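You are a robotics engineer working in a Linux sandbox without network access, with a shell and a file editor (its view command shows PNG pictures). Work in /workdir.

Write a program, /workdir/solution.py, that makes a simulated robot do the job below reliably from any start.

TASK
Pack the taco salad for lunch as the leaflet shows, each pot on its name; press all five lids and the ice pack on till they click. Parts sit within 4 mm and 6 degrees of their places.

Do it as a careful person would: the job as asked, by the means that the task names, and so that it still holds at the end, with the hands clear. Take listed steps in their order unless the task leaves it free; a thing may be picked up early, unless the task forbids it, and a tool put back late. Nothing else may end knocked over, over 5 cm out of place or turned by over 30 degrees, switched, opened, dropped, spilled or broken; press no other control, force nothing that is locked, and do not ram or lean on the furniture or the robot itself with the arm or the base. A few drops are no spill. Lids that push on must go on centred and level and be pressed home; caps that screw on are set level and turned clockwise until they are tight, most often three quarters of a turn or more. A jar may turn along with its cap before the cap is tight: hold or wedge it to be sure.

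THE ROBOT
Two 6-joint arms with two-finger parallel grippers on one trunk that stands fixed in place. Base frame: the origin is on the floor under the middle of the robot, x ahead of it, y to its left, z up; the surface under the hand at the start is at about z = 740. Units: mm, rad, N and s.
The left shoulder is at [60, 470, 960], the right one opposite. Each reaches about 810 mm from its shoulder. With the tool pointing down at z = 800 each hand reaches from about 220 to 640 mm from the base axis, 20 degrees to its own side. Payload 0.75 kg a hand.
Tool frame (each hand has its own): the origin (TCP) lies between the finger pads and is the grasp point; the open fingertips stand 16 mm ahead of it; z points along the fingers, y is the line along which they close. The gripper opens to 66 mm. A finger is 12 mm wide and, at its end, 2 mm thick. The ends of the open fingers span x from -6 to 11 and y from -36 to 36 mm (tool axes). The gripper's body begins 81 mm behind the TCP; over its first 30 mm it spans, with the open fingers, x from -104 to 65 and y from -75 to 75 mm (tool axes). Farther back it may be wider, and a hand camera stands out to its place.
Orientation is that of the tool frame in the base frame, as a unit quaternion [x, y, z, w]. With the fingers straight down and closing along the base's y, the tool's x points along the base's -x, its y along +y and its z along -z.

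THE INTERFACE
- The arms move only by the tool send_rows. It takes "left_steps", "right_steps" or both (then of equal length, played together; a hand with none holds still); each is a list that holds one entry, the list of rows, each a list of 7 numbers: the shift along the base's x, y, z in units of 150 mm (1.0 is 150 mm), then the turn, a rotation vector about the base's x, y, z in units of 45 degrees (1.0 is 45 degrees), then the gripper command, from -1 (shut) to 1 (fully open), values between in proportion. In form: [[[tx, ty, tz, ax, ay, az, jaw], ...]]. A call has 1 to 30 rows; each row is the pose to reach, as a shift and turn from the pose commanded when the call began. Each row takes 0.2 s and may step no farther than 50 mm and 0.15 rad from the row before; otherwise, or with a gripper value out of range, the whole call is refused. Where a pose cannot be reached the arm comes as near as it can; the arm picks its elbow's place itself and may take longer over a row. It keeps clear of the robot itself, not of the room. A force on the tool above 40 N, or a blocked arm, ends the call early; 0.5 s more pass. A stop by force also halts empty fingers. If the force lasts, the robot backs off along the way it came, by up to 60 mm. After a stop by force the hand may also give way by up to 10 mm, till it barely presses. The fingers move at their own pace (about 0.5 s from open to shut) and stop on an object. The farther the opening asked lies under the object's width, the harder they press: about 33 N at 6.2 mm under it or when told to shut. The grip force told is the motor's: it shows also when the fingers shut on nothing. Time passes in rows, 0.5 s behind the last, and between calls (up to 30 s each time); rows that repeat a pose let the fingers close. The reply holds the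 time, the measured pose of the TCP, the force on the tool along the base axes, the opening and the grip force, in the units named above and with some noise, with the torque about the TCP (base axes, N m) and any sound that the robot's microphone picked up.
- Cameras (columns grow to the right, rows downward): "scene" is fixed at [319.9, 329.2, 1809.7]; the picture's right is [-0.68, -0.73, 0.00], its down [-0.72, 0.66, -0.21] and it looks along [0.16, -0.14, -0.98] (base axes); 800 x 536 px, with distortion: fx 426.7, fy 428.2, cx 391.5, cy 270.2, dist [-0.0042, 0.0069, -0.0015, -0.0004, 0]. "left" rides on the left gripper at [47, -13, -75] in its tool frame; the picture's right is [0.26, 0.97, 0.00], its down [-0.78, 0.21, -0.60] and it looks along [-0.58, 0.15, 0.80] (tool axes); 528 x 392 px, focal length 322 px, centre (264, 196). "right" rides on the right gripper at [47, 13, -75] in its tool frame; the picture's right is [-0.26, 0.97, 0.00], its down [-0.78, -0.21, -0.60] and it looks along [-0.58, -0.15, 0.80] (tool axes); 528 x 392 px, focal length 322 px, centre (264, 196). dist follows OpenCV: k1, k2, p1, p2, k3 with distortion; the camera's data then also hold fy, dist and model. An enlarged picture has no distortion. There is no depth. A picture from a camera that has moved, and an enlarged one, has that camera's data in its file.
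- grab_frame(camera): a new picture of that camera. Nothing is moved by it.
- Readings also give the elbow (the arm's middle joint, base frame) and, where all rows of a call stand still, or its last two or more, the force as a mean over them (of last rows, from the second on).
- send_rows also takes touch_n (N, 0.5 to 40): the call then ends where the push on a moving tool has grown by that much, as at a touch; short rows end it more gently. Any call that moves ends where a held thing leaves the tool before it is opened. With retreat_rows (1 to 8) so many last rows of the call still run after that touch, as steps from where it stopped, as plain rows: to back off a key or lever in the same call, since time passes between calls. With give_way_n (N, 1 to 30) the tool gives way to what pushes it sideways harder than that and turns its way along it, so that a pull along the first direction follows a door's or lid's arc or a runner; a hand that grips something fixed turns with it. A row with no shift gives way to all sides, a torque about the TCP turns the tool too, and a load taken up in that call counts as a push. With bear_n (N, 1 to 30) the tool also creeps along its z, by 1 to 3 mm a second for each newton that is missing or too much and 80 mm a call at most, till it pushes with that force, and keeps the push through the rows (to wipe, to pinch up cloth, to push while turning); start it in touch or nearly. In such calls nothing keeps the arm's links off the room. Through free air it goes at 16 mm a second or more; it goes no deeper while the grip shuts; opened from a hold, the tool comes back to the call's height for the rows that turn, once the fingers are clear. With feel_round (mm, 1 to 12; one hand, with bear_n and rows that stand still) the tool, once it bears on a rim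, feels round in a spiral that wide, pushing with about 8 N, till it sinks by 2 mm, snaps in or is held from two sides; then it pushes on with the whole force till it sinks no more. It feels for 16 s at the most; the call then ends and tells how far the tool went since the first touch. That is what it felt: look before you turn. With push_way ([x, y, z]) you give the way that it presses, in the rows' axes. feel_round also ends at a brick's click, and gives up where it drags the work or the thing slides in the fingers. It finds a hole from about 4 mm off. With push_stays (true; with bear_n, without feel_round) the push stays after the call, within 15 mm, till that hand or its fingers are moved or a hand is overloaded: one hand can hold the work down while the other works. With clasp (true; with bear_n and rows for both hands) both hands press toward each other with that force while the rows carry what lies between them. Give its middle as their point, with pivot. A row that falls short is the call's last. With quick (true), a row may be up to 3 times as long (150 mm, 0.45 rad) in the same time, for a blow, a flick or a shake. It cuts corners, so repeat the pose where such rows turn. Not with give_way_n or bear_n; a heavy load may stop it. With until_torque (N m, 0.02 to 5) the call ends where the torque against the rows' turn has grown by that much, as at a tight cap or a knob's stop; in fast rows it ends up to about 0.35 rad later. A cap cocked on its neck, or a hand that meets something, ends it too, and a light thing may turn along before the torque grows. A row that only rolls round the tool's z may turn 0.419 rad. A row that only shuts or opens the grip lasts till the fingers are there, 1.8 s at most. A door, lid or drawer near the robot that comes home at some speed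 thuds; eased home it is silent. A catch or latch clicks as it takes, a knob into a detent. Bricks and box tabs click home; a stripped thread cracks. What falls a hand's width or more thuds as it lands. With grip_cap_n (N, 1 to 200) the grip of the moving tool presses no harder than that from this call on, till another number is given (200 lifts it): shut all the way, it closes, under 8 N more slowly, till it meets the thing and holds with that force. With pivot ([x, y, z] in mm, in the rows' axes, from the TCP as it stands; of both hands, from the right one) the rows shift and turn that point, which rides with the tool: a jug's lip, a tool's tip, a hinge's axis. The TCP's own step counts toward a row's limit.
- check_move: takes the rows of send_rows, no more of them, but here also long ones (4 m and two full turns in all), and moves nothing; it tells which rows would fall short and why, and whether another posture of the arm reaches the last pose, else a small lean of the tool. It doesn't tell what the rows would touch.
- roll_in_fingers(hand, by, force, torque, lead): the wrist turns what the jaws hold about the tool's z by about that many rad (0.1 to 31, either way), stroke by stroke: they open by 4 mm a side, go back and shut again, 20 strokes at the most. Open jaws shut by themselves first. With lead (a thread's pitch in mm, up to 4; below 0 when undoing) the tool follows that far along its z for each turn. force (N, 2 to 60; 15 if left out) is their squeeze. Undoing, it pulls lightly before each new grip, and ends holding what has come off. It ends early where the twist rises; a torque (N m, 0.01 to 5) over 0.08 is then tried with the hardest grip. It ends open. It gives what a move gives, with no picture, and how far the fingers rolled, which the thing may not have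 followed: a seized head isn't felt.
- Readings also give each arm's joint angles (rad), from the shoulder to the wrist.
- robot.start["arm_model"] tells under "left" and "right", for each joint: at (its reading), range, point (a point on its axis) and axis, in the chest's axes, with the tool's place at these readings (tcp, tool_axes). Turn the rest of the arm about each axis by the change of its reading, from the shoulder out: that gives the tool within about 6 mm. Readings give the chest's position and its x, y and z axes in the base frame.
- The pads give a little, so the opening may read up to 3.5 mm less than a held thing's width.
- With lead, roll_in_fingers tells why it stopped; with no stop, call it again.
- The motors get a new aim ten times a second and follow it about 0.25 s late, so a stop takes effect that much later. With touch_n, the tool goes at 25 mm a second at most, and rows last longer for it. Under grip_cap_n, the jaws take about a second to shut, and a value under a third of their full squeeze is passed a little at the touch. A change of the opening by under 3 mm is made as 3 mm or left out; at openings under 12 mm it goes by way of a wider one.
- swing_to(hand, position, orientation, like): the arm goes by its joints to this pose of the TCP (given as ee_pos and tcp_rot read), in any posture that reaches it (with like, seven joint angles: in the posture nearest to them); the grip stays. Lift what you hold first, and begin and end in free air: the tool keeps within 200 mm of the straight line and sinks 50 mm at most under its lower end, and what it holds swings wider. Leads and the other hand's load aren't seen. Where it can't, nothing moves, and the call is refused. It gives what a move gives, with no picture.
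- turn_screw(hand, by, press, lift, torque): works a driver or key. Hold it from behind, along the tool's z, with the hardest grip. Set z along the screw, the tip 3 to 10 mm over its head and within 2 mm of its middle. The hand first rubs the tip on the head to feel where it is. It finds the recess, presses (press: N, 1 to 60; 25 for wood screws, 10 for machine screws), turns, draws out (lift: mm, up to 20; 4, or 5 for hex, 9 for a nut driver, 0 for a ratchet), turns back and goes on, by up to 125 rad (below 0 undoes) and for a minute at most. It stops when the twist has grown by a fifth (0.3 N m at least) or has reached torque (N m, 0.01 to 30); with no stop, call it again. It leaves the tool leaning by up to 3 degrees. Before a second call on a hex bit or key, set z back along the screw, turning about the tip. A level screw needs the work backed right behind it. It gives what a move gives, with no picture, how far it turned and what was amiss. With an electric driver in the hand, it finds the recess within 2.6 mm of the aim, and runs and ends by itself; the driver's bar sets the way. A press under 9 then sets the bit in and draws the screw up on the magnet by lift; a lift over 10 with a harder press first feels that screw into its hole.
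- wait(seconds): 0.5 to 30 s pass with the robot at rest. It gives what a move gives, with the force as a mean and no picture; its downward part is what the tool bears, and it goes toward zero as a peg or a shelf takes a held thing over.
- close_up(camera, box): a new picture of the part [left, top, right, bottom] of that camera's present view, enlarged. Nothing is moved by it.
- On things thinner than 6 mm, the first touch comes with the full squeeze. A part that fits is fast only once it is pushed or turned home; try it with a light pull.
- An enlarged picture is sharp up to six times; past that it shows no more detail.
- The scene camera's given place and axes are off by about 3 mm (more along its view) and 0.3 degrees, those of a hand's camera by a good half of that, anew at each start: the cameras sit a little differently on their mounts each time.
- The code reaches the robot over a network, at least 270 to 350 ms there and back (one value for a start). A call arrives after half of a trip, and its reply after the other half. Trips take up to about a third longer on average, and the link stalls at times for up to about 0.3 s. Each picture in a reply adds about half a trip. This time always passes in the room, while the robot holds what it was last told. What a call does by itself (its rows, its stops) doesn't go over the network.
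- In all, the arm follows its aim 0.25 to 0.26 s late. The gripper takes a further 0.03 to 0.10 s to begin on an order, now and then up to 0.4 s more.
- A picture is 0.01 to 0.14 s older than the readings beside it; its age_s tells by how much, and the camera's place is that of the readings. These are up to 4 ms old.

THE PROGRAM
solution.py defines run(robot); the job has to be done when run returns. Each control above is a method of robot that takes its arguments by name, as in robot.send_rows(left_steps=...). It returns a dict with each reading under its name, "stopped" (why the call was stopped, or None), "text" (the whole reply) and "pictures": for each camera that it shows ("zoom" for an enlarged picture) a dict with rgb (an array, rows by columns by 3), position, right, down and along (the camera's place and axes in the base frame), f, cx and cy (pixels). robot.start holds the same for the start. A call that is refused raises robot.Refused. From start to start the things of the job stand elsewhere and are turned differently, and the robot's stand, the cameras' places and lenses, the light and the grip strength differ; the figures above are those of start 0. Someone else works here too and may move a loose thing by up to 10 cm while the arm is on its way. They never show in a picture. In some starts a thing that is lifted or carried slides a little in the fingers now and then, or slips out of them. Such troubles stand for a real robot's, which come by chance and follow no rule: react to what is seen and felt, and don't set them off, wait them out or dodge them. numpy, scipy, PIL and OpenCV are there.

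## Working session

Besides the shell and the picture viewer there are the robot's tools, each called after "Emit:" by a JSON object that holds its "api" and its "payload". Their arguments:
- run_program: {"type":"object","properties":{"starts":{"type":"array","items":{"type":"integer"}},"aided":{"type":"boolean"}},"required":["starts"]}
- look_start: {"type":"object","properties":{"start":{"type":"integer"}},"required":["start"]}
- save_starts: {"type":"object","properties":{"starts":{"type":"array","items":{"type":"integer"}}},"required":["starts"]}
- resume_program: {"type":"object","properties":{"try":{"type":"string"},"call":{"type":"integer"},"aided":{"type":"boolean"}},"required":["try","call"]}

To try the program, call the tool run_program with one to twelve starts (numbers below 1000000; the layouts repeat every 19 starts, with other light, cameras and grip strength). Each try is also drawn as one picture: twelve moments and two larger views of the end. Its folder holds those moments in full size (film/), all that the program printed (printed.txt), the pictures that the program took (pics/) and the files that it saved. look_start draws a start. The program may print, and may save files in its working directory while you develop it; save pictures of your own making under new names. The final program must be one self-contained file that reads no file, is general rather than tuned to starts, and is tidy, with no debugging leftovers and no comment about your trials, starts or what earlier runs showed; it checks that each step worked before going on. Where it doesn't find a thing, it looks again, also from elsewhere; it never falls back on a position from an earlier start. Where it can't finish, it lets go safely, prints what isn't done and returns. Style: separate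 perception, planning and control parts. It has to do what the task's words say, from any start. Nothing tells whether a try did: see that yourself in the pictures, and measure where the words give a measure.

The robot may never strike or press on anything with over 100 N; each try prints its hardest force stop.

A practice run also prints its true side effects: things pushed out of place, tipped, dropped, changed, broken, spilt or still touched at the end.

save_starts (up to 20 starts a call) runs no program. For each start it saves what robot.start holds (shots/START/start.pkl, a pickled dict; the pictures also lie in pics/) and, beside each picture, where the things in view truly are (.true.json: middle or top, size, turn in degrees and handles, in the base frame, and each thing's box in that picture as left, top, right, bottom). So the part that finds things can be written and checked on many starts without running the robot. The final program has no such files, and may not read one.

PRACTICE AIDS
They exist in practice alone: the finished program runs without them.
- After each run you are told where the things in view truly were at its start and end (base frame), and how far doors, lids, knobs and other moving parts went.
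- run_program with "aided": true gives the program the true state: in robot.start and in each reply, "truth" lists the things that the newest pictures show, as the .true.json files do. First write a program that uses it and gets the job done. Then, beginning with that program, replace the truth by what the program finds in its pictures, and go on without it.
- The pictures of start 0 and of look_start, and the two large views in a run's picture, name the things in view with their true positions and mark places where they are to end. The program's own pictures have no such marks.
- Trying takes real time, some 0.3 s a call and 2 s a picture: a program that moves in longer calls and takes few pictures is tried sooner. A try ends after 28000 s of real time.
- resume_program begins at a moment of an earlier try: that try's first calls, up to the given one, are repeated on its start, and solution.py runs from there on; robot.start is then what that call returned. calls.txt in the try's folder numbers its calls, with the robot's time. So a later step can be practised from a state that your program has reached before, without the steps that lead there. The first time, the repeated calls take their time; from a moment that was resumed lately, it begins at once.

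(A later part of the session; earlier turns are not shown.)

```bash
cd /workdir && cat src/30_* src/35_* src/40_*
```

```text
# =====================================================================================================
# Perception: pictures, and fitting a part's edges to them
# =====================================================================================================

CHANNELS = {
    'light': lambda r, g, b: (r + g + b) / 3,
    'blue': lambda r, g, b: b,
    'cool': lambda r, g, b: b - 0.8 * r,
    'clear': lambda r, g, b: b - 0.6 * r,
    'orange': lambda r, g, b: 400 * (r - g) / (r + g + 20),
    'teal': lambda r, g, b: g - r,
}


class Picture:
    """An undistorted picture with its camera's pose, and the hulls that are known to block its view."""

    def __init__(self, shot, pose=None):
        self.rgb = np.asarray(shot['rgb'])
        if pose is None:
            pose = pose_of(shot['position'], orthonormal(np.transpose([shot['right'], shot['down'], shot['along']])))
        self.pose = self.told = pose
        self.carrier = self.mount = None
        self.rough = False          # whether it is good for finding things alone, not for refining their poses
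        self.focal = shot['f']
        self.centre = np.array([shot['cx'], shot['cy']]) - 0.5
        self.blocked = np.zeros(self.rgb.shape[:2], np.uint8)
        self._channels = {}

    def fix_to(self, carrier):
        """Note the frame on which the camera rides, so that the picture can follow corrections to it."""
        self.carrier, self.mount = carrier, inverse(carrier.pose) @ self.pose
        return self

    def channel(self, name):
        if name not in self._channels:
            smooth = cv2.GaussianBlur(self.rgb.astype(np.float32), (0, 0), 0.7)
            self._channels[name] = CHANNELS[name](*cv2.split(smooth))
        return self._channels[name]

    def project(self, points):
        local = (points - self.pose[:3, 3]) @ self.pose[:3, :3]
        return self.focal * local[..., :2] / np.maximum(local[..., 2:], 2.0) + self.centre

    def mask_of(self, hulls, margin):
        """The blocked pixels, with those of these hulls (arrays of points) and a margin in mm round them."""
        mask = self.blocked.copy()
        for hull in hulls:
            depth = (hull - self.pose[:3, 3]) @ self.pose[:3, 2]
            if depth.max() > 10:
                polygon = cv2.convexHull(np.clip(self.project(hull), -2e4, 2e4).astype(np.int32))
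                cv2.fillConvexPoly(mask, polygon, 1)
                cv2.polylines(mask, [polygon], True, 1, int(2 * margin * self.focal / depth.max()) + 3)
        return mask

    def shows(self, pixels, mask):
        height, width = mask.shape
        inside = np.all((pixels > 2) & (pixels < [width - 3, height - 3]), axis=-1)
        columns, rows = np.moveaxis(np.where(inside[..., None], pixels, 0).astype(int), -1, 0)
        return inside & (mask[rows, columns] == 0)

    def sees(self, points, mask):
        return self.shows(self.project(points), mask) & ((points - self.pose[:3, 3]) @ self.pose[:3, 2] > 20)


def sample(image, pixels):
    pixels = pixels.astype(np.float32)
    return cv2.remap(image, pixels[..., 0], pixels[..., 1], cv2.INTER_LINEAR, borderMode=cv2.BORDER_REPLICATE)


@dataclass
class Fit:
    """A pose found in a picture, how firmly the edges hold it and which way they still pull it, and how
    many of the edge points sought were found."""
    pose: np.ndarray
    information: np.ndarray = field(default_factory=lambda: np.zeros((6, 6)))
    pull: np.ndarray = field(default_factory=lambda: np.zeros(6))
    found: int = 0
    sought: int = 0

    @property
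    def support(self):
        return self.found / max(self.sought, 1)

    @property
    def merit(self):
        return self.found - (self.sought - self.found) / 2

    def evidence(self, expected):
        return self.pull + self.information @ step_between(expected, self.pose)

    def surprise(self, expected, spread):
        """The squared number of standard deviations between this and a pose expected with that covariance."""
        weighted = np.linalg.solve(np.eye(6) + self.information @ spread, self.evidence(expected))
        left = step_between(expected, self.pose) - spread @ weighted
        return weighted @ spread @ weighted + left @ self.information @ left


def edge_responses(picture, shape, pose, mask, offsets):
    """For each visible edge point: the edge's strength at these pixel offsets across it, and how a pose
    step moves it across."""
    eye = carry(inverse(pose), picture.pose[:3, 3])
    responses, slopes = [np.zeros((0, len(offsets)))], [np.zeros((0, 6))]
    for edges in shape.edges(eye):
        points = carry(pose, edges.points)
        seen = picture.sees(points, mask)
        if not seen.any():
            continue
        points = points[seen]
        pixels = picture.project(points)
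        gain = np.stack([picture.project(points + 0.1 * axis) - pixels for axis in (X, Y, Z)], -1) * 10
        along = unit(np.einsum('nij,nj->ni', gain, edges.along[seen] @ pose[:3, :3].T))
        across = along[:, ::-1] * [1, -1]
        outward = np.einsum('ni,nij,nj->n', across, gain, edges.outward[seen] @ pose[:3, :3].T)
        across *= np.where(outward < 0, -1, 1)[:, None]
        slope = np.einsum('ni,nij->nj', across, gain)
        line = pixels[:, None] + offsets[:, None] * across[:, None]
        image = picture.channel(edges.channel)

        def level(shift):
            shifted = line + np.reshape(shift, (-1, 1, 1)) * across[:, None]
            return sum(sample(image, shifted + k * along[:, None]) for k in (-2, -1, 0, 1, 2)) / 5

        if edges.width:
            gap = edges.width * np.linalg.norm(slope, axis=1) / 2 + 1.5
            sides = level(gap), level(-gap)
            response = level(0.0) - 0.7 * np.maximum(*sides) - 0.3 * np.minimum(*sides)
        else:
            response = level(1.0) - level(-1.0)
        response = response * edges.sign if edges.sign else np.abs(response)
        responses.append(np.where(picture.shows(line, mask), response / edges.contrast, 0))
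        slopes.append(np.c_[slope, np.cross(points - pose[:3, 3], slope)])
    return np.vstack(responses), np.vstack(slopes)


def search_step(response, slopes, offsets, start, spread):
    """The pose step that puts most edge points on edges, by a narrowing random search."""
    random = np.random.default_rng(0)
    merit = np.clip(response, 0, None)
    merit = merit / (merit + 1)
    stiffness = np.linalg.inv(spread)
    rows = np.arange(len(merit))
    steps = np.vstack([np.zeros(6), start + random.normal(size=(1500, 6)) @ np.linalg.cholesky(spread).T])
    for slack in (5, 3, 2, 1, 0):
        wide = maximum_filter1d(merit, 2 * slack + 1) + maximum_filter1d(merit, slack | 1)
        wide[:, [0, -1]] = 0
        columns = np.clip(np.rint(steps @ slopes.T - offsets[0]), 0, len(offsets) - 1).astype(int)
        score = wide[rows, columns].mean(1) - 0.004 * np.sum((steps - start) @ stiffness * (steps - start), 1)
        best = steps[np.argsort(-score)[:25]]
        near = np.linalg.inv(slopes.T @ slopes / len(slopes) / (0.4 * slack + 0.2) ** 2 + 4 * stiffness)
        steps = np.vstack([best, np.repeat(best, 30, 0) + random.normal(size=(750, 6)) @ np.linalg.cholesky(near).T])
    return best[0]


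def fit_pose(picture, shape, guess, spread, hulls=(), margin=1.5):
    """Fit the shape's edges to the picture, starting from a guess with this covariance."""
    mask = picture.mask_of(hulls, margin)
    pose = guess
    for reach in (36, 12):
        offsets = np.arange(-reach, reach + 1.0)
        response, slopes = edge_responses(picture, shape, pose, mask, offsets)
        if len(slopes) < 8:
            return Fit(guess)
        pose = nudged(pose, search_step(response, slopes, offsets, step_between(pose, guess), spread))
    stiffness = np.linalg.inv(spread)
    offsets = np.arange(-3.5, 3.6, 0.5)
    for tolerance in (1.5, 1.0, 0.7):
        response, slopes = edge_responses(picture, shape, pose, mask, offsets)
        if len(slopes) < 8:
            return Fit(guess)
        peaks = 1 + np.argmax((response * np.exp(-(offsets / (3 * tolerance)) ** 2))[:, 1:-1], 1)
        before, peak, after = (response[np.arange(len(peaks)), peaks + k] for k in (-1, 0, 1))
        shifts = offsets[peaks] + 0.5 * np.clip((before - after) / np.minimum(2 * (before + after) - 4 * peak, -1e-6), -1, 1)
        strength = np.where(peak > 0.5, np.minimum(peak, 1.5) / 1.5, 0)
        home, step = step_between(pose, guess), np.zeros(6)
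        for _ in range(6):
            misses = shifts - slopes @ step
            weights = strength / (1 + (misses / tolerance) ** 2) ** 2
            information = slopes.T @ (slopes * weights[:, None])
            step = np.linalg.solve(information + stiffness, slopes.T @ (weights * shifts) + stiffness @ home)
        pose = nudged(pose, step)
    return Fit(pose, information, slopes.T @ (weights * shifts) - information @ step,
               int(np.sum((np.abs(misses) < 1.2) & (peak > 0.7))), len(misses))


# =====================================================================================================
# Perception: what is known of the poses, and how well
# =====================================================================================================

class Frame:
    """An estimated pose, kept in the frame of the base that it rides on. Its error is a step in its own axes."""

    def __init__(self, local=None):
        self.local, self.base = local, None

    @property
    def pose(self):
        return self.local if self.base is None else self.base.pose @ self.local

    @property
    def root(self):
        return self if self.base is None else self.base.root

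    def rides_on(self, other):
        return self is other or (self.base is not None and self.base.rides_on(other))

    def effect(self, point):
        return lever(self.pose, point)

    def correct(self, step):
        self.local = self.local @ pose_of(step[:3], turn(step[3:]))


class Part(Frame):
    def __init__(self, name, shape):
        super().__init__()
        self.name, self.shape = name, shape
        self.checked = False        # whether it has been seen to sit well on its base

    def distance(self, points):
        return self.shape.distance(carry(inverse(self.pose), points))

    def lies_over(self, shape, pose):
        """Whether the part's middle is within the outline of that shape at that pose."""
        return outline_distance(carry(inverse(pose), self.pose[:3, 3]), shape.half, shape.corner) < 0


class Hand(Frame):
    """Where a hand truly is, from its readings and a model of their error.

    The parameters: a shift in the base frame, a shift in the tool frame, offsets of the six joints, further
    offsets of the joints that only turn the hand, and a small pose step that holds near this posture alone.
    """
    SPREAD = np.diag(np.square(np.r_[4, 4, 4, 2, 2, 2, np.full(6, 0.6 * DEG), np.array([0.3, 0.5, 0.5, 4, 4, 5]) * DEG,
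                                     np.full(3, 0.6), np.full(3, 0.15 * DEG)]))

    def __init__(self, chain):
        super().__init__()
        self.chain = chain
        self.values = np.zeros(len(self.SPREAD))
        self.joints = self.reading = None
        self.seen_at = np.zeros(6)

    def error(self, joints, values=None):
        """The pose step from the read pose of the hand to the true one."""
        values = self.values if values is None else values
        read = self.chain.forward(joints)
        position = self.chain.forward(joints + values[6:12])[:3, 3] + values[:3] + read[:3, :3] @ values[3:6]
        rotation = self.chain.forward(joints + values[6:12] + values[12:18])[:3, :3]
        return step_between(read, pose_of(position, rotation)) + values[18:]

    def take(self, joints, reading):
        self.joints, self.reading = joints, reading
        self.local = nudged(reading, self.error(joints))

    def effect(self, point):
        error = self.error(self.joints)
        slopes = np.transpose([(self.error(self.joints, self.values + 1e-4 * axis) - error) / 1e-4
                               for axis in np.eye(len(self.values))])
        return lever(pose_of(self.pose[:3, 3]), point) @ slopes

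    def correct(self, step):
        self.values = self.values + step
        self.take(self.joints, self.reading)

    def fade(self):
        """Forget of the local pose step as much as the arm has moved since the last call; return the shares kept."""
        kept = np.ones(len(self.values))
        kept[18:] = np.exp(-np.linalg.norm(self.joints - self.seen_at) / 0.8)
        self.seen_at = self.joints
        self.correct(self.values * (kept - 1))
        return kept


class Filter:
    """One Kalman filter for the errors of all frames, so that each picture corrects both hand and part."""

    def __init__(self):
        self.slots, self.spread = {}, np.zeros((0, 0))

    def loosen(self, frame, spread, kept=1.0):
        """Add to a frame's covariance, after scaling down its old error."""
        if frame not in self.slots:
            self.slots[frame] = slice(len(self.spread), len(self.spread) + len(spread))
            self.spread = np.pad(self.spread, (0, len(spread)))
        slot = self.slots[frame]
        self.spread[slot] *= np.reshape(kept, (-1, 1))
        self.spread[:, slot] *= kept
        self.spread[slot, slot] += spread

    def slopes(self, frame, point):
        """How the errors move something that rides on this frame at this point."""
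        slopes = np.zeros((6, len(self.spread)))
        while frame is not None:
            slopes[:, self.slots[frame]] = frame.effect(point)
            frame = frame.base
        return slopes

    def update(self, slopes, information, evidence, noise):
        """Take in a measurement, given in information form and with this further noise."""
        reach = self.spread @ slopes.T
        gain = reach @ np.linalg.inv(np.eye(6) + information @ (slopes @ reach + noise))
        self.spread = self.spread - gain @ information @ reach.T
        self.spread = (self.spread + self.spread.T) / 2
        for frame, slot in self.slots.items():
            if frame.local is not None:
                frame.correct(gain[slot] @ evidence)


# =====================================================================================================
# Perception: searching the table
# =====================================================================================================

WORK_AREA = np.array([[200.0, -520], [860, 620]])
LOOKING_DOWN = np.array([[0, -1.0, 0], [-1, 0, 0], [0, 0, -1]])
SCAN_SCALE, SEARCH_SCALE = 0.8, 2.4         # mm a pixel
COLOUR_TOLERANCE = np.array([0.25, 0.15, 0.17])


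def table_grid(z, scale):
    x, y = np.meshgrid(*(np.arange(high, low, -scale) for low, high in WORK_AREA.T), indexing='ij')
    return np.dstack([x, y, np.full_like(x, z)])


def view_from_above(pictures):
    """Pictures from one place, joined and turned as if the camera had looked straight down.
    Each is laid over those before it, with their exposure."""
    eye, points = pictures[0].pose[:3, 3], table_grid(TABLE, SCAN_SCALE)
    rgb, blocked = np.zeros(points.shape, np.uint8), np.ones(points.shape[:2], np.uint8)
    for picture in pictures:
        shown = picture.sees(points, picture.blocked) & pictures[0].sees(points, pictures[0].blocked)
        colours, overlap = sample(picture.rgb, picture.project(points)), shown & (blocked == 0)
        gain = (rgb[overlap].mean(0) + 1) / (colours[overlap].mean(0) + 1) if overlap.any() else 1
        rgb[shown], blocked[shown] = np.minimum(colours[shown] * gain, 255), 0
    cy, cx = (WORK_AREA[1] - eye[:2]) / SCAN_SCALE + 0.5
    view = Picture(dict(rgb=rgb, f=(eye[2] - TABLE) / SCAN_SCALE, cx=cx, cy=cy), pose_of(eye, LOOKING_DOWN))
    view.blocked, view.rough = blocked, True
    return view


def scan_table(robot, camera, whole):
    """A sharp view from above of all that this picture shows of the table, made of enlarged pictures."""
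    size = np.array(whole.rgb.shape[1::-1])
    grid = table_grid(TABLE, 50)
    grid = grid[whole.sees(grid, whole.blocked)]
    pixels = whole.project(grid)
    zoom = np.median((grid - whole.pose[:3, 3]) @ whole.pose[:3, 2]) / whole.focal / SCAN_SCALE
    tile = size / np.clip(zoom, 1, 5)
    low, span = pixels.min(0), np.maximum(np.ptp(pixels, axis=0) - tile, 0)
    counts = np.ceil(span / (0.94 * tile)).astype(int) + 1
    pictures = [whole]
    for corner in itertools.product(*map(np.linspace, low, low + span, counts)):
        corner = np.minimum(corner, size - tile)
        if np.any(np.all((pixels >= corner) & (pixels <= corner + tile), 1)):
            box = [int(value) for value in np.r_[corner, corner + tile]]
            pictures.append(Picture(robot.close_up(camera=camera, box=box)['pictures']['zoom']))
            pictures[-1].pose = whole.pose @ inverse(whole.told) @ pictures[-1].told
    return view_from_above(pictures)


def colour_likeness(view, colour):
    """How near each pixel is to this colour, which is given against that of the wooden table."""
    red, green, blue = cv2.split(np.log(cv2.GaussianBlur(view.rgb, (0, 0), 2) + np.float32(12)))
    colours = np.dstack([(red + green + blue) / 3, red - green, green - blue])
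    wood = (view.blocked == 0) & np.all((colours > [4.1, 0.05, 0.15]) & (colours < [5.5, 0.45, 0.75]), -1)
    table = np.median(colours[wood][::20], 0) if wood.any() else np.array([4.85, 0.2, 0.4])
    tolerance = COLOUR_TOLERANCE + 0.15 * np.abs(colour)
    return 1 / (1 + np.sum(((colours - table - colour) / tolerance) ** 2, -1, dtype=np.float32) / 4) ** 2


def cross_grain(view):
    """How much each pixel looks like wood whose grain runs across that of the table."""
    wood = (cv2.erode(colour_likeness(view, (-0.1, 0, 0)), np.ones((5, 5))) > 0.2) & (view.blocked == 0)
    slopes = np.dstack(np.gradient(cv2.GaussianBlur(np.log(view.channel('light') + 12), (0, 0), 2))) / 0.008
    gentle = slopes[wood & (np.linalg.norm(slopes, axis=-1) < 2)]
    along = np.linalg.eigh(gentle.T @ gentle)[1][:, 0]
    return np.minimum(np.abs(slopes @ along), 1) * wood


def likely_poses(view, shape, floor, hulls):
    """The few poses on this floor at which the view looks most like the part, leaving out these hulls.
    A part without a colour of its own is sought by its grain."""
    half, corner, height = shape.face
    points = table_grid(floor + height, SEARCH_SCALE)
    likeness, depth, gap = (cross_grain(view), 80, 16) if shape.colour is None else (colour_likeness(view, shape.colour), 22, 4)
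    hidden = 0.6 if isinstance(shape, Board) else 0.0       # a board may well go on under other things
    likeness = np.where(view.sees(points, view.mask_of(hulls, 0)), sample(cv2.blur(likeness, (3, 3)), view.project(points)), hidden)
    reach = int((np.hypot(*half) + 3 * gap) / SEARCH_SCALE)
    patch = np.moveaxis(np.mgrid[reach:-reach - 1:-1, reach:-reach - 1:-1], 0, -1) * SEARCH_SCALE
    yaws = [0.0] if len(shape.turns) > 2 else np.arange(0, np.pi, 5 * DEG)
    scores = []
    for yaw in yaws:
        outside = outline_distance(patch @ turn(Z * yaw)[:2, :2], half, corner)
        inner, outer = (outside < -1) & (outside > -depth), (outside > gap) & (outside < 2.75 * gap)
        scores.append(cv2.filter2D(likeness, -1, inner / inner.sum() - outer / outer.sum(), borderType=cv2.BORDER_CONSTANT))
    best, poses = np.max(scores, 0), []
    for _ in range(4):
        row, column = np.unravel_index(np.argmax(best), best.shape)
        if best[row, column] > 0.1:
            yaw = yaws[np.argmax([score[row, column] for score in scores])]
            poses.append((best[row, column], flat_pose([*points[row, column, :2], floor], yaw)))
        best[np.linalg.norm(points - points[row, column], axis=-1) < 1.2 * half[0]] = 0
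    return poses


def front_edge(view):
    """The x of the table's near edge, or None if the view does not show it."""
    points = table_grid(TABLE, 4)
    points = points[:, np.abs(points[0, :, 1]) < 250]
    seen = view.sees(points, view.blocked)
    wood = seen & (sample(colour_likeness(view, (0, 0, 0)), view.project(points)) > 0.3)
    rows = np.flatnonzero(wood.sum(1) > 0.55 * seen.sum(1))
    shown = len(rows) and rows[-1] + 3 < len(points) and seen[rows[-1] + 3].mean() > 0.5
    return points[rows[-1], 0, 0] if shown else None


def printed(word, width):
    """The word in bold letters, as ink on a label of 160 x 52 pixels."""
    ink = cv2.putText(np.zeros((80, 360), np.uint8), word, (10, 60), cv2.FONT_HERSHEY_SIMPLEX, 2, 255, 8)
    left, top, length, height = cv2.boundingRect(ink)
    scale = width / length
    warp = np.array([[scale, 0, 80 - scale * (left + length / 2)], [0, scale, 26 - scale * (top + height / 2)]])
    return cv2.GaussianBlur(cv2.warpAffine(ink.astype(np.float32), warp, (160, 52)), (0, 0), 2)


def label_scores(picture, holder):
    """How well each of the holder's labels (rows) reads as each filling's name (columns)."""
    pose = holder.pose
    x, y = np.meshgrid(np.arange(-20, 20, 0.25), np.arange(6.5, -6.5, -0.25))
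    scores = np.zeros((4, 4))
    for row, well in enumerate(Holder.wells):
        points = np.dstack([x + well[0], y + well[1] + Holder.label_shift, np.full_like(x, Holder.label_z)])
        shown = holder.shape.shows_in_well(points, well, carry(inverse(pose), picture.pose[:3, 3]))
        shown &= picture.sees(carry(pose, points), picture.blocked)
        if shown.mean() > 0.5:
            light = sample(picture.channel('light'), picture.project(carry(pose, points)))[shown]
            for column, word in enumerate(FILLINGS):
                inks = [np.roll(printed(word, width), shift, 1)[shown] for width in range(136, 157, 4) for shift in (-3, 0, 3)]
                scores[row, column] = max(unit(ink - ink.mean()) @ unit(light.mean() - light) for ink in inks)
    return scores


def read_names(scores):
    """The name on each of the holder's labels, from their scores in several pictures."""
    means = np.sum(scores, 0) / np.maximum(np.count_nonzero(scores, 0), 1)
    order = max(itertools.permutations(range(4)), key=lambda order: means[range(4), order].sum())
    if np.sort(means[range(4), order])[1] < 0.45:
        raise Trouble('the labels on the holder cannot be read')
    return [list(FILLINGS)[index] for index in order]
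```

```bash
cd /workdir && cat src/45_* src/70_*
```

```text
# =====================================================================================================
# Perception: the things of the job, and what pictures tell about them
# =====================================================================================================

SEARCH_MARGIN = spread_of(1, 1, 0.3, 0.3)
LEAST_SUPPORT = 0.55
MOST_SURPRISE = 25.0
IN_FINGERS = np.diag(np.square([0.8, 0.3, 0.8, 0.5 * DEG, 1 * DEG, 0.5 * DEG]))       # in the tool's axes
SLID_IN_FINGERS = np.diag(np.square([5, 0.5, 5, 2 * DEG, 9 * DEG, 2 * DEG]))


def doubt_about(shape, sideways, height, tilt):
    return spread_of(sideways, height, tilt, min(sideways / shape.half[0] / DEG, 20))


def fit_noise(picture, shape, fit):
    """The part of a fit's error that more edge points would not lessen. It is largest along the line of sight."""
    sight = fit.pose[:3, 3] - picture.pose[:3, 3]
    distance = np.linalg.norm(sight)
    blur = (0.1 + 0.3 * distance / picture.focal) * (1 + 180 * (1 - fit.support) ** 2 / np.sqrt(fit.found))
    noise = spread_of(blur, blur, *[0.1 + blur / shape.half[0] / DEG / 2] * 2)
    noise[:3, :3] += np.outer(sight, sight) * (blur / 2 / min(shape.half)) ** 2
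    return noise


def find_mount(arm):
    """Where the camera sits on the hand, from the open fingers in its picture; None if they do not show."""
    picture = Picture(arm.grab_frame(), HAND_CAMERA[arm.side])
    fit = fit_pose(picture, Fingers(arm.opening), np.eye(4), spread_of(2, 2, 0.25, 0.25))
    return inverse(fit.pose) @ HAND_CAMERA[arm.side] if fit.support > 0.6 else None


@dataclass
class Sighting:
    """A fit made on the assumption that this frame has moved by a step with the covariance `doubt`."""
    fit: Fit
    surprise: float
    frame: Frame
    doubt: np.ndarray

    def beats(self, other, margin):
        if self.fit.support < 0.7 or self.fit.found < 15:
            return False
        gain = (self.fit.merit - other.fit.merit) / self.fit.sought
        return gain > margin or (gain > -0.08 and other.surprise > max(self.surprise, MOST_SURPRISE))


class World:
    def __init__(self, hands):
        self.tub, self.holder = Part('tub', Tub()), Part('holder', Holder())
        self.pots = {name: Part(f'{name.lower()} pot', Pot(colour)) for name, colour in FILLINGS.items()}
        self.lids = [Part('pot lid', PotLid()) for _ in self.pots]
        self.fork, self.tub_lid, self.ice = Part('fork', Fork()), Part('tub lid', TubLid()), Part('ice pack', IcePack())
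        self.boards = [Part('grey board', Board((145.0, 85.0), (0.12, -0.26, -0.43))), Part('wooden board', Board((110.0, 80.0)))]
        self.everything = [self.tub_lid, self.holder, self.tub, *self.lids, self.ice, self.fork, *self.pots.values(), *self.boards]
        self.filter, self.scene = Filter(), Frame()
        for hand in hands:
            self.filter.loosen(hand, Hand.SPREAD)

    @property
    def parts(self):
        """All that lies at a known place and is not in a hand."""
        return [part for part in self.everything if part.local is not None and isinstance(part.root, Part)]

    def others(self, part):
        return [other for other in self.parts if not other.rides_on(part)]

    def put(self, part, pose, spread, base=None):
        """Start the part's estimate anew."""
        part.base, part.local = base, pose if base is None else inverse(base.pose) @ pose
        part.checked = False
        self.filter.loosen(part, spread, kept=0)

    def lose(self, part):
        part.base, part.local, part.checked = None, None, False

    def put_in_hand(self, part, hand, grip):
        """The pads have squared and centred the part that was taken with this grip."""
        held = inverse(hand.pose) @ part.pose
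        pinch = carry(held, grip[:3, 3])
        squared = pose_of(pinch * [1, 0, 1], turn(np.cross(held[:3, :3] @ grip[:3, 1], Y))) @ pose_of(-pinch) @ held
        to_part = lever(inverse(squared), np.zeros(3))
        self.put(part, hand.pose @ squared, to_part @ IN_FINGERS @ to_part.T, hand)

    def jostle(self, part):
        """Something touched the part, so that the large parts under it may have slid a little."""
        while part is not None:
            if part.shape.large:
                self.filter.loosen(part, doubt_about(part.shape, 1, 0, 0))
            part = part.base

    # ---- pictures

    def photograph(self, arm):
        """A picture from a hand camera, with the fingers masked."""
        picture = Picture(arm.grab_frame())
        kept = arm.hand.fade()
        self.filter.loosen(arm.hand, Hand.SPREAD * (1 - kept ** 2), kept)
        picture.pose = arm.pose @ arm.mount
        fingers = finger_hulls(arm.grip.handle.width if arm.holding else arm.opening)
        picture.blocked = picture.mask_of([carry(arm.pose, hull) for hull in fingers], 0.7)
        return picture.fix_to(arm.hand)

    def scan_by_hand(self, arm):
        return scan_table(arm.robot, arm.side, self.photograph(arm)).fix_to(arm.hand)

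    def scan_by_scene_camera(self, robot):
        picture = Picture(robot.grab_frame(camera='scene')['pictures']['scene'])
        if self.scene.local is None:
            self.scene.local = picture.told
            self.filter.loosen(self.scene, spread_of(4, 8, 0.35, 0.35))
        picture.pose = self.scene.pose
        return scan_table(robot, 'scene', picture).fix_to(self.scene)

    # ---- measuring

    def appearance(self, part):
        """The part's edges, with those of what sits well on the holder, less what other parts hide."""
        if isinstance(part.root, Hand):
            return part.shape
        if self.ice.base is part:
            return FilledTubLid()
        members = [part] + [other for other in self.parts if part is self.holder and other.checked
                            and other is not part and other.rides_on(part)]
        bystanders = [other for other in self.parts if other not in members + self.boards + [self.tub]
                      and apart(other.pose, part.pose) < other.shape.half[0] + part.shape.half[0] + 30]
        to_part = inverse(part.pose)
        return Group(*([(other.shape, to_part @ other.pose) for other in parts] for parts in (members, bystanders)))

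    def held_hulls(self, part):
        loads = [other for other in self.everything if other is not part and isinstance(other.root, Hand)]
        return [hull for load in loads for hull in load.shape.hulls(load.pose)]

    def doubts(self, part):
        """The ways in which the part may be farther from its estimate than was thought: (frame, covariance)."""
        if isinstance(part.root, Hand):
            to_part = lever(inverse(part.local), np.zeros(3))
            return [(part, to_part @ SLID_IN_FINGERS @ to_part.T * scale) for scale in (0.1, 1)]
        doubts = [(part.root, doubt_about(part.root.shape, 7, 0, 0))]
        if not part.checked and (part.base is not None or not part.shape.large):
            doubts.append((part, doubt_about(part.shape, 5, 5, 3 if part.shape.large else 9)))
        return doubts

    def slopes(self, picture, part, point):
        return self.filter.slopes(part, point) - self.filter.slopes(picture.carrier, point)

    def absorb(self, picture, part, fit):
        noise = fit_noise(picture, part.shape, fit)
        swing = 0.12 * angle_between(part.pose[:3, 2], fit.pose[:3, 2])
        noise += np.diag(np.repeat([swing * np.linalg.norm(fit.pose[:3, 3] - picture.pose[:3, 3]), swing], 3) ** 2)
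        self.filter.update(self.slopes(picture, part, fit.pose[:3, 3]), fit.information, fit.evidence(part.pose), noise)
        picture.pose = picture.carrier.pose @ picture.mount

    def measure(self, picture, part):
        """Correct the estimates from the part's edges near where it is expected. Returns True if it is
        seen there, False if it is not, and None if too little of that place is in view to tell.
        It takes a good view and a clearly better fit to show that the part has moved."""
        shape, pose, hulls = self.appearance(part), part.pose, self.held_hulls(part)
        slopes = self.slopes(picture, part, pose[:3, 3])
        held = isinstance(part.root, Hand)

        def attempt(frame, doubt):
            effect = frame.effect(pose[:3, 3])
            spread = slopes @ self.filter.spread @ slopes.T + effect @ doubt @ effect.T
            fit = fit_pose(picture, shape, pose, 2 * spread + SEARCH_MARGIN, hulls)
            surprise = fit.surprise(pose, spread + fit_noise(picture, part.shape, fit)) if fit.support >= LEAST_SUPPORT else np.inf
            return Sighting(fit, surprise, frame, doubt)

        best = attempt(part, np.zeros((6, 6)))
        glimpse = best.fit.sought < (12 if held else 45)
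        if glimpse and (best.fit.found < 15 or best.surprise > MOST_SURPRISE):
            return None
        for frame, doubt in self.doubts(part):
            if not glimpse and (best.fit.support < 0.93 + 0.04 * held or best.surprise > MOST_SURPRISE):
                other = attempt(frame, doubt)
                best = other if other.beats(best, 0.06 if held else 0.25) else best
        if best.surprise == np.inf:
            return False
        if best.doubt.any() or not picture.rough:
            self.filter.loosen(best.frame, best.doubt)
            self.absorb(picture, part, best.fit)
        return True

    # ---- finding

    def landmark(self, part):
        """What shows best where this loose part is: itself, or the topmost large part on it."""
        return next((other for other in (self.tub_lid, self.holder) if other.rides_on(part)), part)

    def find(self, view, part, found):
        """Seek a loose part all over the view, apart from those found already; return whether it is there."""
        mark = self.landmark(part)
        shape = mark.shape if mark is part else self.appearance(mark)
        floor = mark.pose[2, 3] if mark is not part else TABLE if part.shape.large else TABLE + 5
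        hulls = [hull for other in found if other not in self.boards for hull in other.shape.hulls(other.pose)]
        loose = [other for other in found if other.base is None and not other.shape.large]
        options = []
        for score, pose in likely_poses(view, mark.shape, floor, hulls):
            if part in self.boards and sum(other.lies_over(part.shape, pose) for other in loose) < 2:
                continue
            slopes = self.filter.slopes(view.carrier, pose[:3, 3])
            camera = slopes @ self.filter.spread @ slopes.T
            sight = (pose - view.pose)[:3, 3] / (pose - view.pose)[2, 3]
            spread = spread_of(5, 2, 0.2, 3) + block_diag(np.outer(sight, sight) * camera[2, 2], camera[3:, 3:])
            for yaw in (0, np.pi)[:1 + (len(mark.shape.turns) <= 2)]:
                fit = fit_pose(view, shape, pose @ spin(yaw), spread, hulls if part in self.boards else ())
                as_before = mark.local is not None and fit.pose[:3, 0] @ mark.pose[:3, 0] > 0
                if fit.found >= 25 and score + fit.support > mark.shape.least_match:
                    options.append((score + fit.support + 0.06 * as_before, fit))
        if not options:
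            return False
        fit = max(options, key=lambda option: option[0])[1]
        pose = flat_pose([*fit.pose[:2, 3], floor], yaw_of(fit.pose))
        if mark is not part:
            pose = levelled(pose @ inverse(mark.pose) @ part.pose)
        self.put(part, pose, doubt_about(part.shape, 100, *((0.3, 0.05) if part.shape.large else (3, 1))))
        self.absorb(view, mark, fit)
        return True

    def find_all(self, view, missing):
        """Look for these loose parts, first where they were and then everywhere; return those still missing."""
        missing = [part for part in missing if part.local is None or not self.measure(view, self.landmark(part))]
        for part in list(missing):
            if self.find(view, part, [other for other in self.parts if other.root not in missing]):
                missing.remove(part)
        return missing


# =====================================================================================================
# The job
# =====================================================================================================

MOST_STEPS, MOST_TROUBLES = 130, 20
LOOKOUTS = [(320, 330), (320, -280), (320, 90), (320, -60), (450, 420), (450, -380), (450, 200), (450, -150)]


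class Job:
    """Works step by step. Each step is chosen from the state of things, so that one which fails is repeated."""

    def __init__(self, robot):
        self.robot = robot
        self.arms = [Arm(robot, side) for side in ('left', 'right')]
        self.world = World([arm.hand for arm in self.arms])
        self.hands = Hands(self.arms, self.world)
        self.seats = [plan_holder_seat(self.world)]
        self.unmounted, self.uncalibrated = list(self.arms), list(self.arms)
        self.names = self.bounds = self.source = self.tub_place = None
        self.troubles = 0
        self.started, self.muddled = False, True

    def next_step(self):
        world = self.world
        if not self.started:
            return self.start
        if self.muddled:
            return self.take_stock
        if self.uncalibrated:
            return self.calibrate
        if world.tub_lid.base is None and (self.tub_place is None or apart(self.tub_place, world.tub.pose) > 20):
            return self.draw_tub_near
        for seat in self.seats:
            if seat.part.base is not seat.base:
                return partial(self.carry, seat)
            if not seat.part.checked:
                return partial(self.inspect, seat)
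            if seat.presses:
                return partial(self.press, seat)
        if len(self.seats) == 1:
            return lambda: self.seats.extend(plan_filling(world, self.names))
        return None

    def work(self):
        for _ in range(MOST_STEPS):
            step = self.next_step()
            if step is None:
                return
            try:
                step()
            except Exception as trouble:
                print(f'Trouble: {trouble}')
                self.troubles, self.muddled = self.troubles + 1, True
                if self.troubles > MOST_TROUBLES:
                    return

    def finish(self):
        """Lay down whatever is still held, move the arms clear, and say what is not done."""
        for arm in self.arms:
            for action in (self.unload, self.hands.let_go, self.hands.withdraw):
                try:
                    action(arm)
                except Exception as trouble:
                    print(f'Trouble: {trouble}')
        undone = [part.name for part in self.world.everything if not part.checked and part not in [self.world.tub, *self.world.boards]]
        print('Not packed: ' + ', '.join(undone) if undone else 'The lunch is packed.')

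    def start(self):
        for arm in self.arms:
            self.check_mount(arm)
            arm.park()
        self.started = True

    # ---- taking stock

    def check_mount(self, arm):
        mount = find_mount(arm) if arm in self.unmounted else None
        if mount is not None:
            arm.mount = mount
            self.unmounted.remove(arm)

    def take_stock(self):
        """Lay down what is held, get the hands clear, and find all loose things."""
        for arm in self.arms:
            self.unload(arm)
        for arm in self.arms:
            self.hands.let_go(arm)
            self.hands.withdraw(arm)
        self.survey()
        self.muddled = False

    def unload(self, arm):
        if arm.load is not None and not arm.holding:
            print(f'The {arm.load.name} has slipped out of the fingers.')
            self.world.lose(arm.load)
            arm.load = None
        if arm.load is not None:
            self.hands.lay_down(arm, plan_rest(arm, self.source, self.world.parts, self.bounds))

    def views(self):
        """Views of the table: from the scene camera, and from the hands at one lookout after another."""
        yield self.world.scan_by_scene_camera(self.robot)
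        for x, y in LOOKOUTS:
            arm = self.arms[y < 0]
            self.hands.fly(arm, arm.within_reach(pose_of([x, y, TABLE + 280], hand_rotation(0, -12 * DEG))))
            yield self.world.scan_by_hand(arm)

    def survey(self):
        world = self.world
        missing, front = [part for part in world.everything if part.base is None], None
        for count, view in enumerate(self.views()):
            missing, front = world.find_all(view, missing), front or front_edge(view)
            sought = [part for part in missing if part not in world.boards or (part.local is None and count < 4)]
            if not sought:
                break
        unknown = [part.name for part in missing if part.local is None and part not in world.boards]
        if unknown:
            raise Trouble(f'not found: {", ".join(unknown)}')
        if self.bounds is None:
            self.bounds = known_table(world.parts, front)

    def calibrate(self):
        """Look at a large flat part from several sides to learn how a hand truly stands; read the holder's labels."""
        world, arm = self.world, self.uncalibrated[-1]
        part = sorted([world.holder, world.tub_lid], key=lambda part: -part.pose[1, 3])[self.arms.index(arm)]
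        bearing = np.arctan2(*(part.pose[:3, 3] - arm.chain.shoulder)[1::-1])
        readings, views = [], 0
        for swivel, lean in np.array([(0, 0), (55, 0), (-55, 0), (0, 20), (25, -12), (-25, -12)]) * DEG:
            hand = pose_of(part.pose[:3, 3], hand_rotation(bearing + swivel, lean)) @ pose_of([70, 0, -170])
            self.hands.fly(arm, self.hands.aloft(arm, hand))
            self.check_mount(arm)
            picture = world.photograph(arm)
            if world.measure(picture, part) and world.measure(picture, part):
                views += 1
                readings += [label_scores(picture, part)] if part is world.holder else []
            if views >= 4:
                break
        else:
            raise Trouble(f'the {arm.side} camera does not see the {part.name} well')
        if readings:
            self.names = read_names(readings)
        self.uncalibrated.remove(arm)

    # ---- packing

    def draw_tub_near(self):
        """Pinch the tub's wall and slide it to where the arms can work in it."""
        world, hands, tub, arm = self.world, self.hands, self.world.tub, self.arms[0]
        planned = tub.pose
        place = plan_tub_place(self.arms, tub, world.others(tub), self.bounds)
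        planner = CarryPlanner(tub, world.others(tub))
        planner.grips = [grip for grip in planner.grips if clearance(tub.pose @ grip.hand, grip.handle.opening, world.parts) > 2]
        plan = place is not None and planner.plan([arm], tub.pose, place)
        if not plan:
            self.tub_place = tub.pose
            return
        rotation = (tub.pose @ plan.grip.hand)[:3, :3]
        hands.go_to_vantage(arm, pose_of(tub.pose[:3, 3] + Z * Tub.height, rotation), tub)
        hands.look(arm, tub)
        if apart(tub.pose, planned) < 15:
            with arm.working_at(tub.pose @ plan.grip.hand):
                hands.grasp(arm, tub, plan.grip)
                hands.slide(arm, tub, place)
            hands.go_to_vantage(arm, pose_of(tub.pose[:3, 3] + Z * Tub.height, arm.pose[:3, :3]), tub)
            hands.look(arm, tub)
            self.tub_place = place

    def carry(self, seat):
        """Take the part to its seat, or do the next carry that this calls for."""
        plan, final = plan_carry(self.arms, seat, self.world.others(seat.part), self.bounds)
        if plan is None:
            self.tub_place = None
            raise Trouble(f'there is no way to carry the {seat.part.name}')
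        hands, arm, part = self.hands, plan.arm, plan.part
        source, target = part.pose, seat.pose
        if final and part.shape.large:
            hand = raised(seat.pose @ plan.grip.turned(plan.turn).hand, seat.entry + 10)
            hands.go_to_vantage(arm, hand, seat.landmark)
            hands.look(arm, seat.landmark)
            hands.descend(arm, raised(hand, 20))
            hands.look(arm, seat.landmark)
        with arm.working_at(source @ plan.grip.hand):
            hands.go_to_vantage(arm, part.pose @ plan.grip.hand, part)
            hands.look(arm, part)
            if max(apart(part.pose, source), apart(seat.pose, target)) > 15 or angle_between(part.pose[:3, 2], source[:3, 2]) > 5 * DEG:
                return
            hands.grasp(arm, part, plan.grip)
        self.source = part.pose
        hands.lift(arm, part)
        clicks = arm.clicks
        with arm.working_at(plan.target @ plan.grip.turned(plan.turn).hand):
            if final:
                hands.insert(arm, seat, plan.turn)
            else:
                hands.lay_down(arm, plan.target @ spin(plan.turn))
        if final and arm.clicks > clicks:
            seat.presses = 0

    def inspect(self, seat):
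        """See whether the part sits well; one that does not counts as loose again."""
        world, part = self.world, seat.part
        arm = min(self.arms, key=lambda arm: (arm.parked, np.linalg.norm(arm.chain.shoulder - part.pose[:3, 3])))
        heading = np.arctan2(*(part.pose[:3, 3] - arm.chain.shoulder)[1::-1])
        top = carry(part.pose, Z * part.shape.height)
        self.hands.go_to_vantage(arm, pose_of(top, hand_rotation(heading, 0)), part if part.shape.large else seat.landmark)
        picture = world.photograph(arm)
        world.measure(picture, seat.landmark)
        seen = world.measure(picture, part)
        sideways, height, turned = seat.misfit
        if seen and sideways < seat.tolerance and abs(height) < seat.slack + seat.rest and turned < 5 * DEG:
            world.put(part, seat.ideal, doubt_about(part.shape, min(seat.play, 0.7), 0.4, 0.2), seat.base)
            part.checked = True
        else:
            world.put(part, part.pose, doubt_about(part.shape, 2, 2, 2))
            if not seen:
                raise Trouble(f'the {part.name} is not seen in its seat')

    def press(self, seat):
        clicked = self.hands.press(seat)
        seat.presses = 0 if clicked else seat.presses - 1
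        self.world.put(seat.part, seat.ideal, doubt_about(seat.part.shape, 1, 1, 1), seat.base)
        if not clicked:
            print(f'The {seat.part.name} has not clicked.')


def run(robot):
    job = Job(robot)
    job.work()
    job.finish()
```

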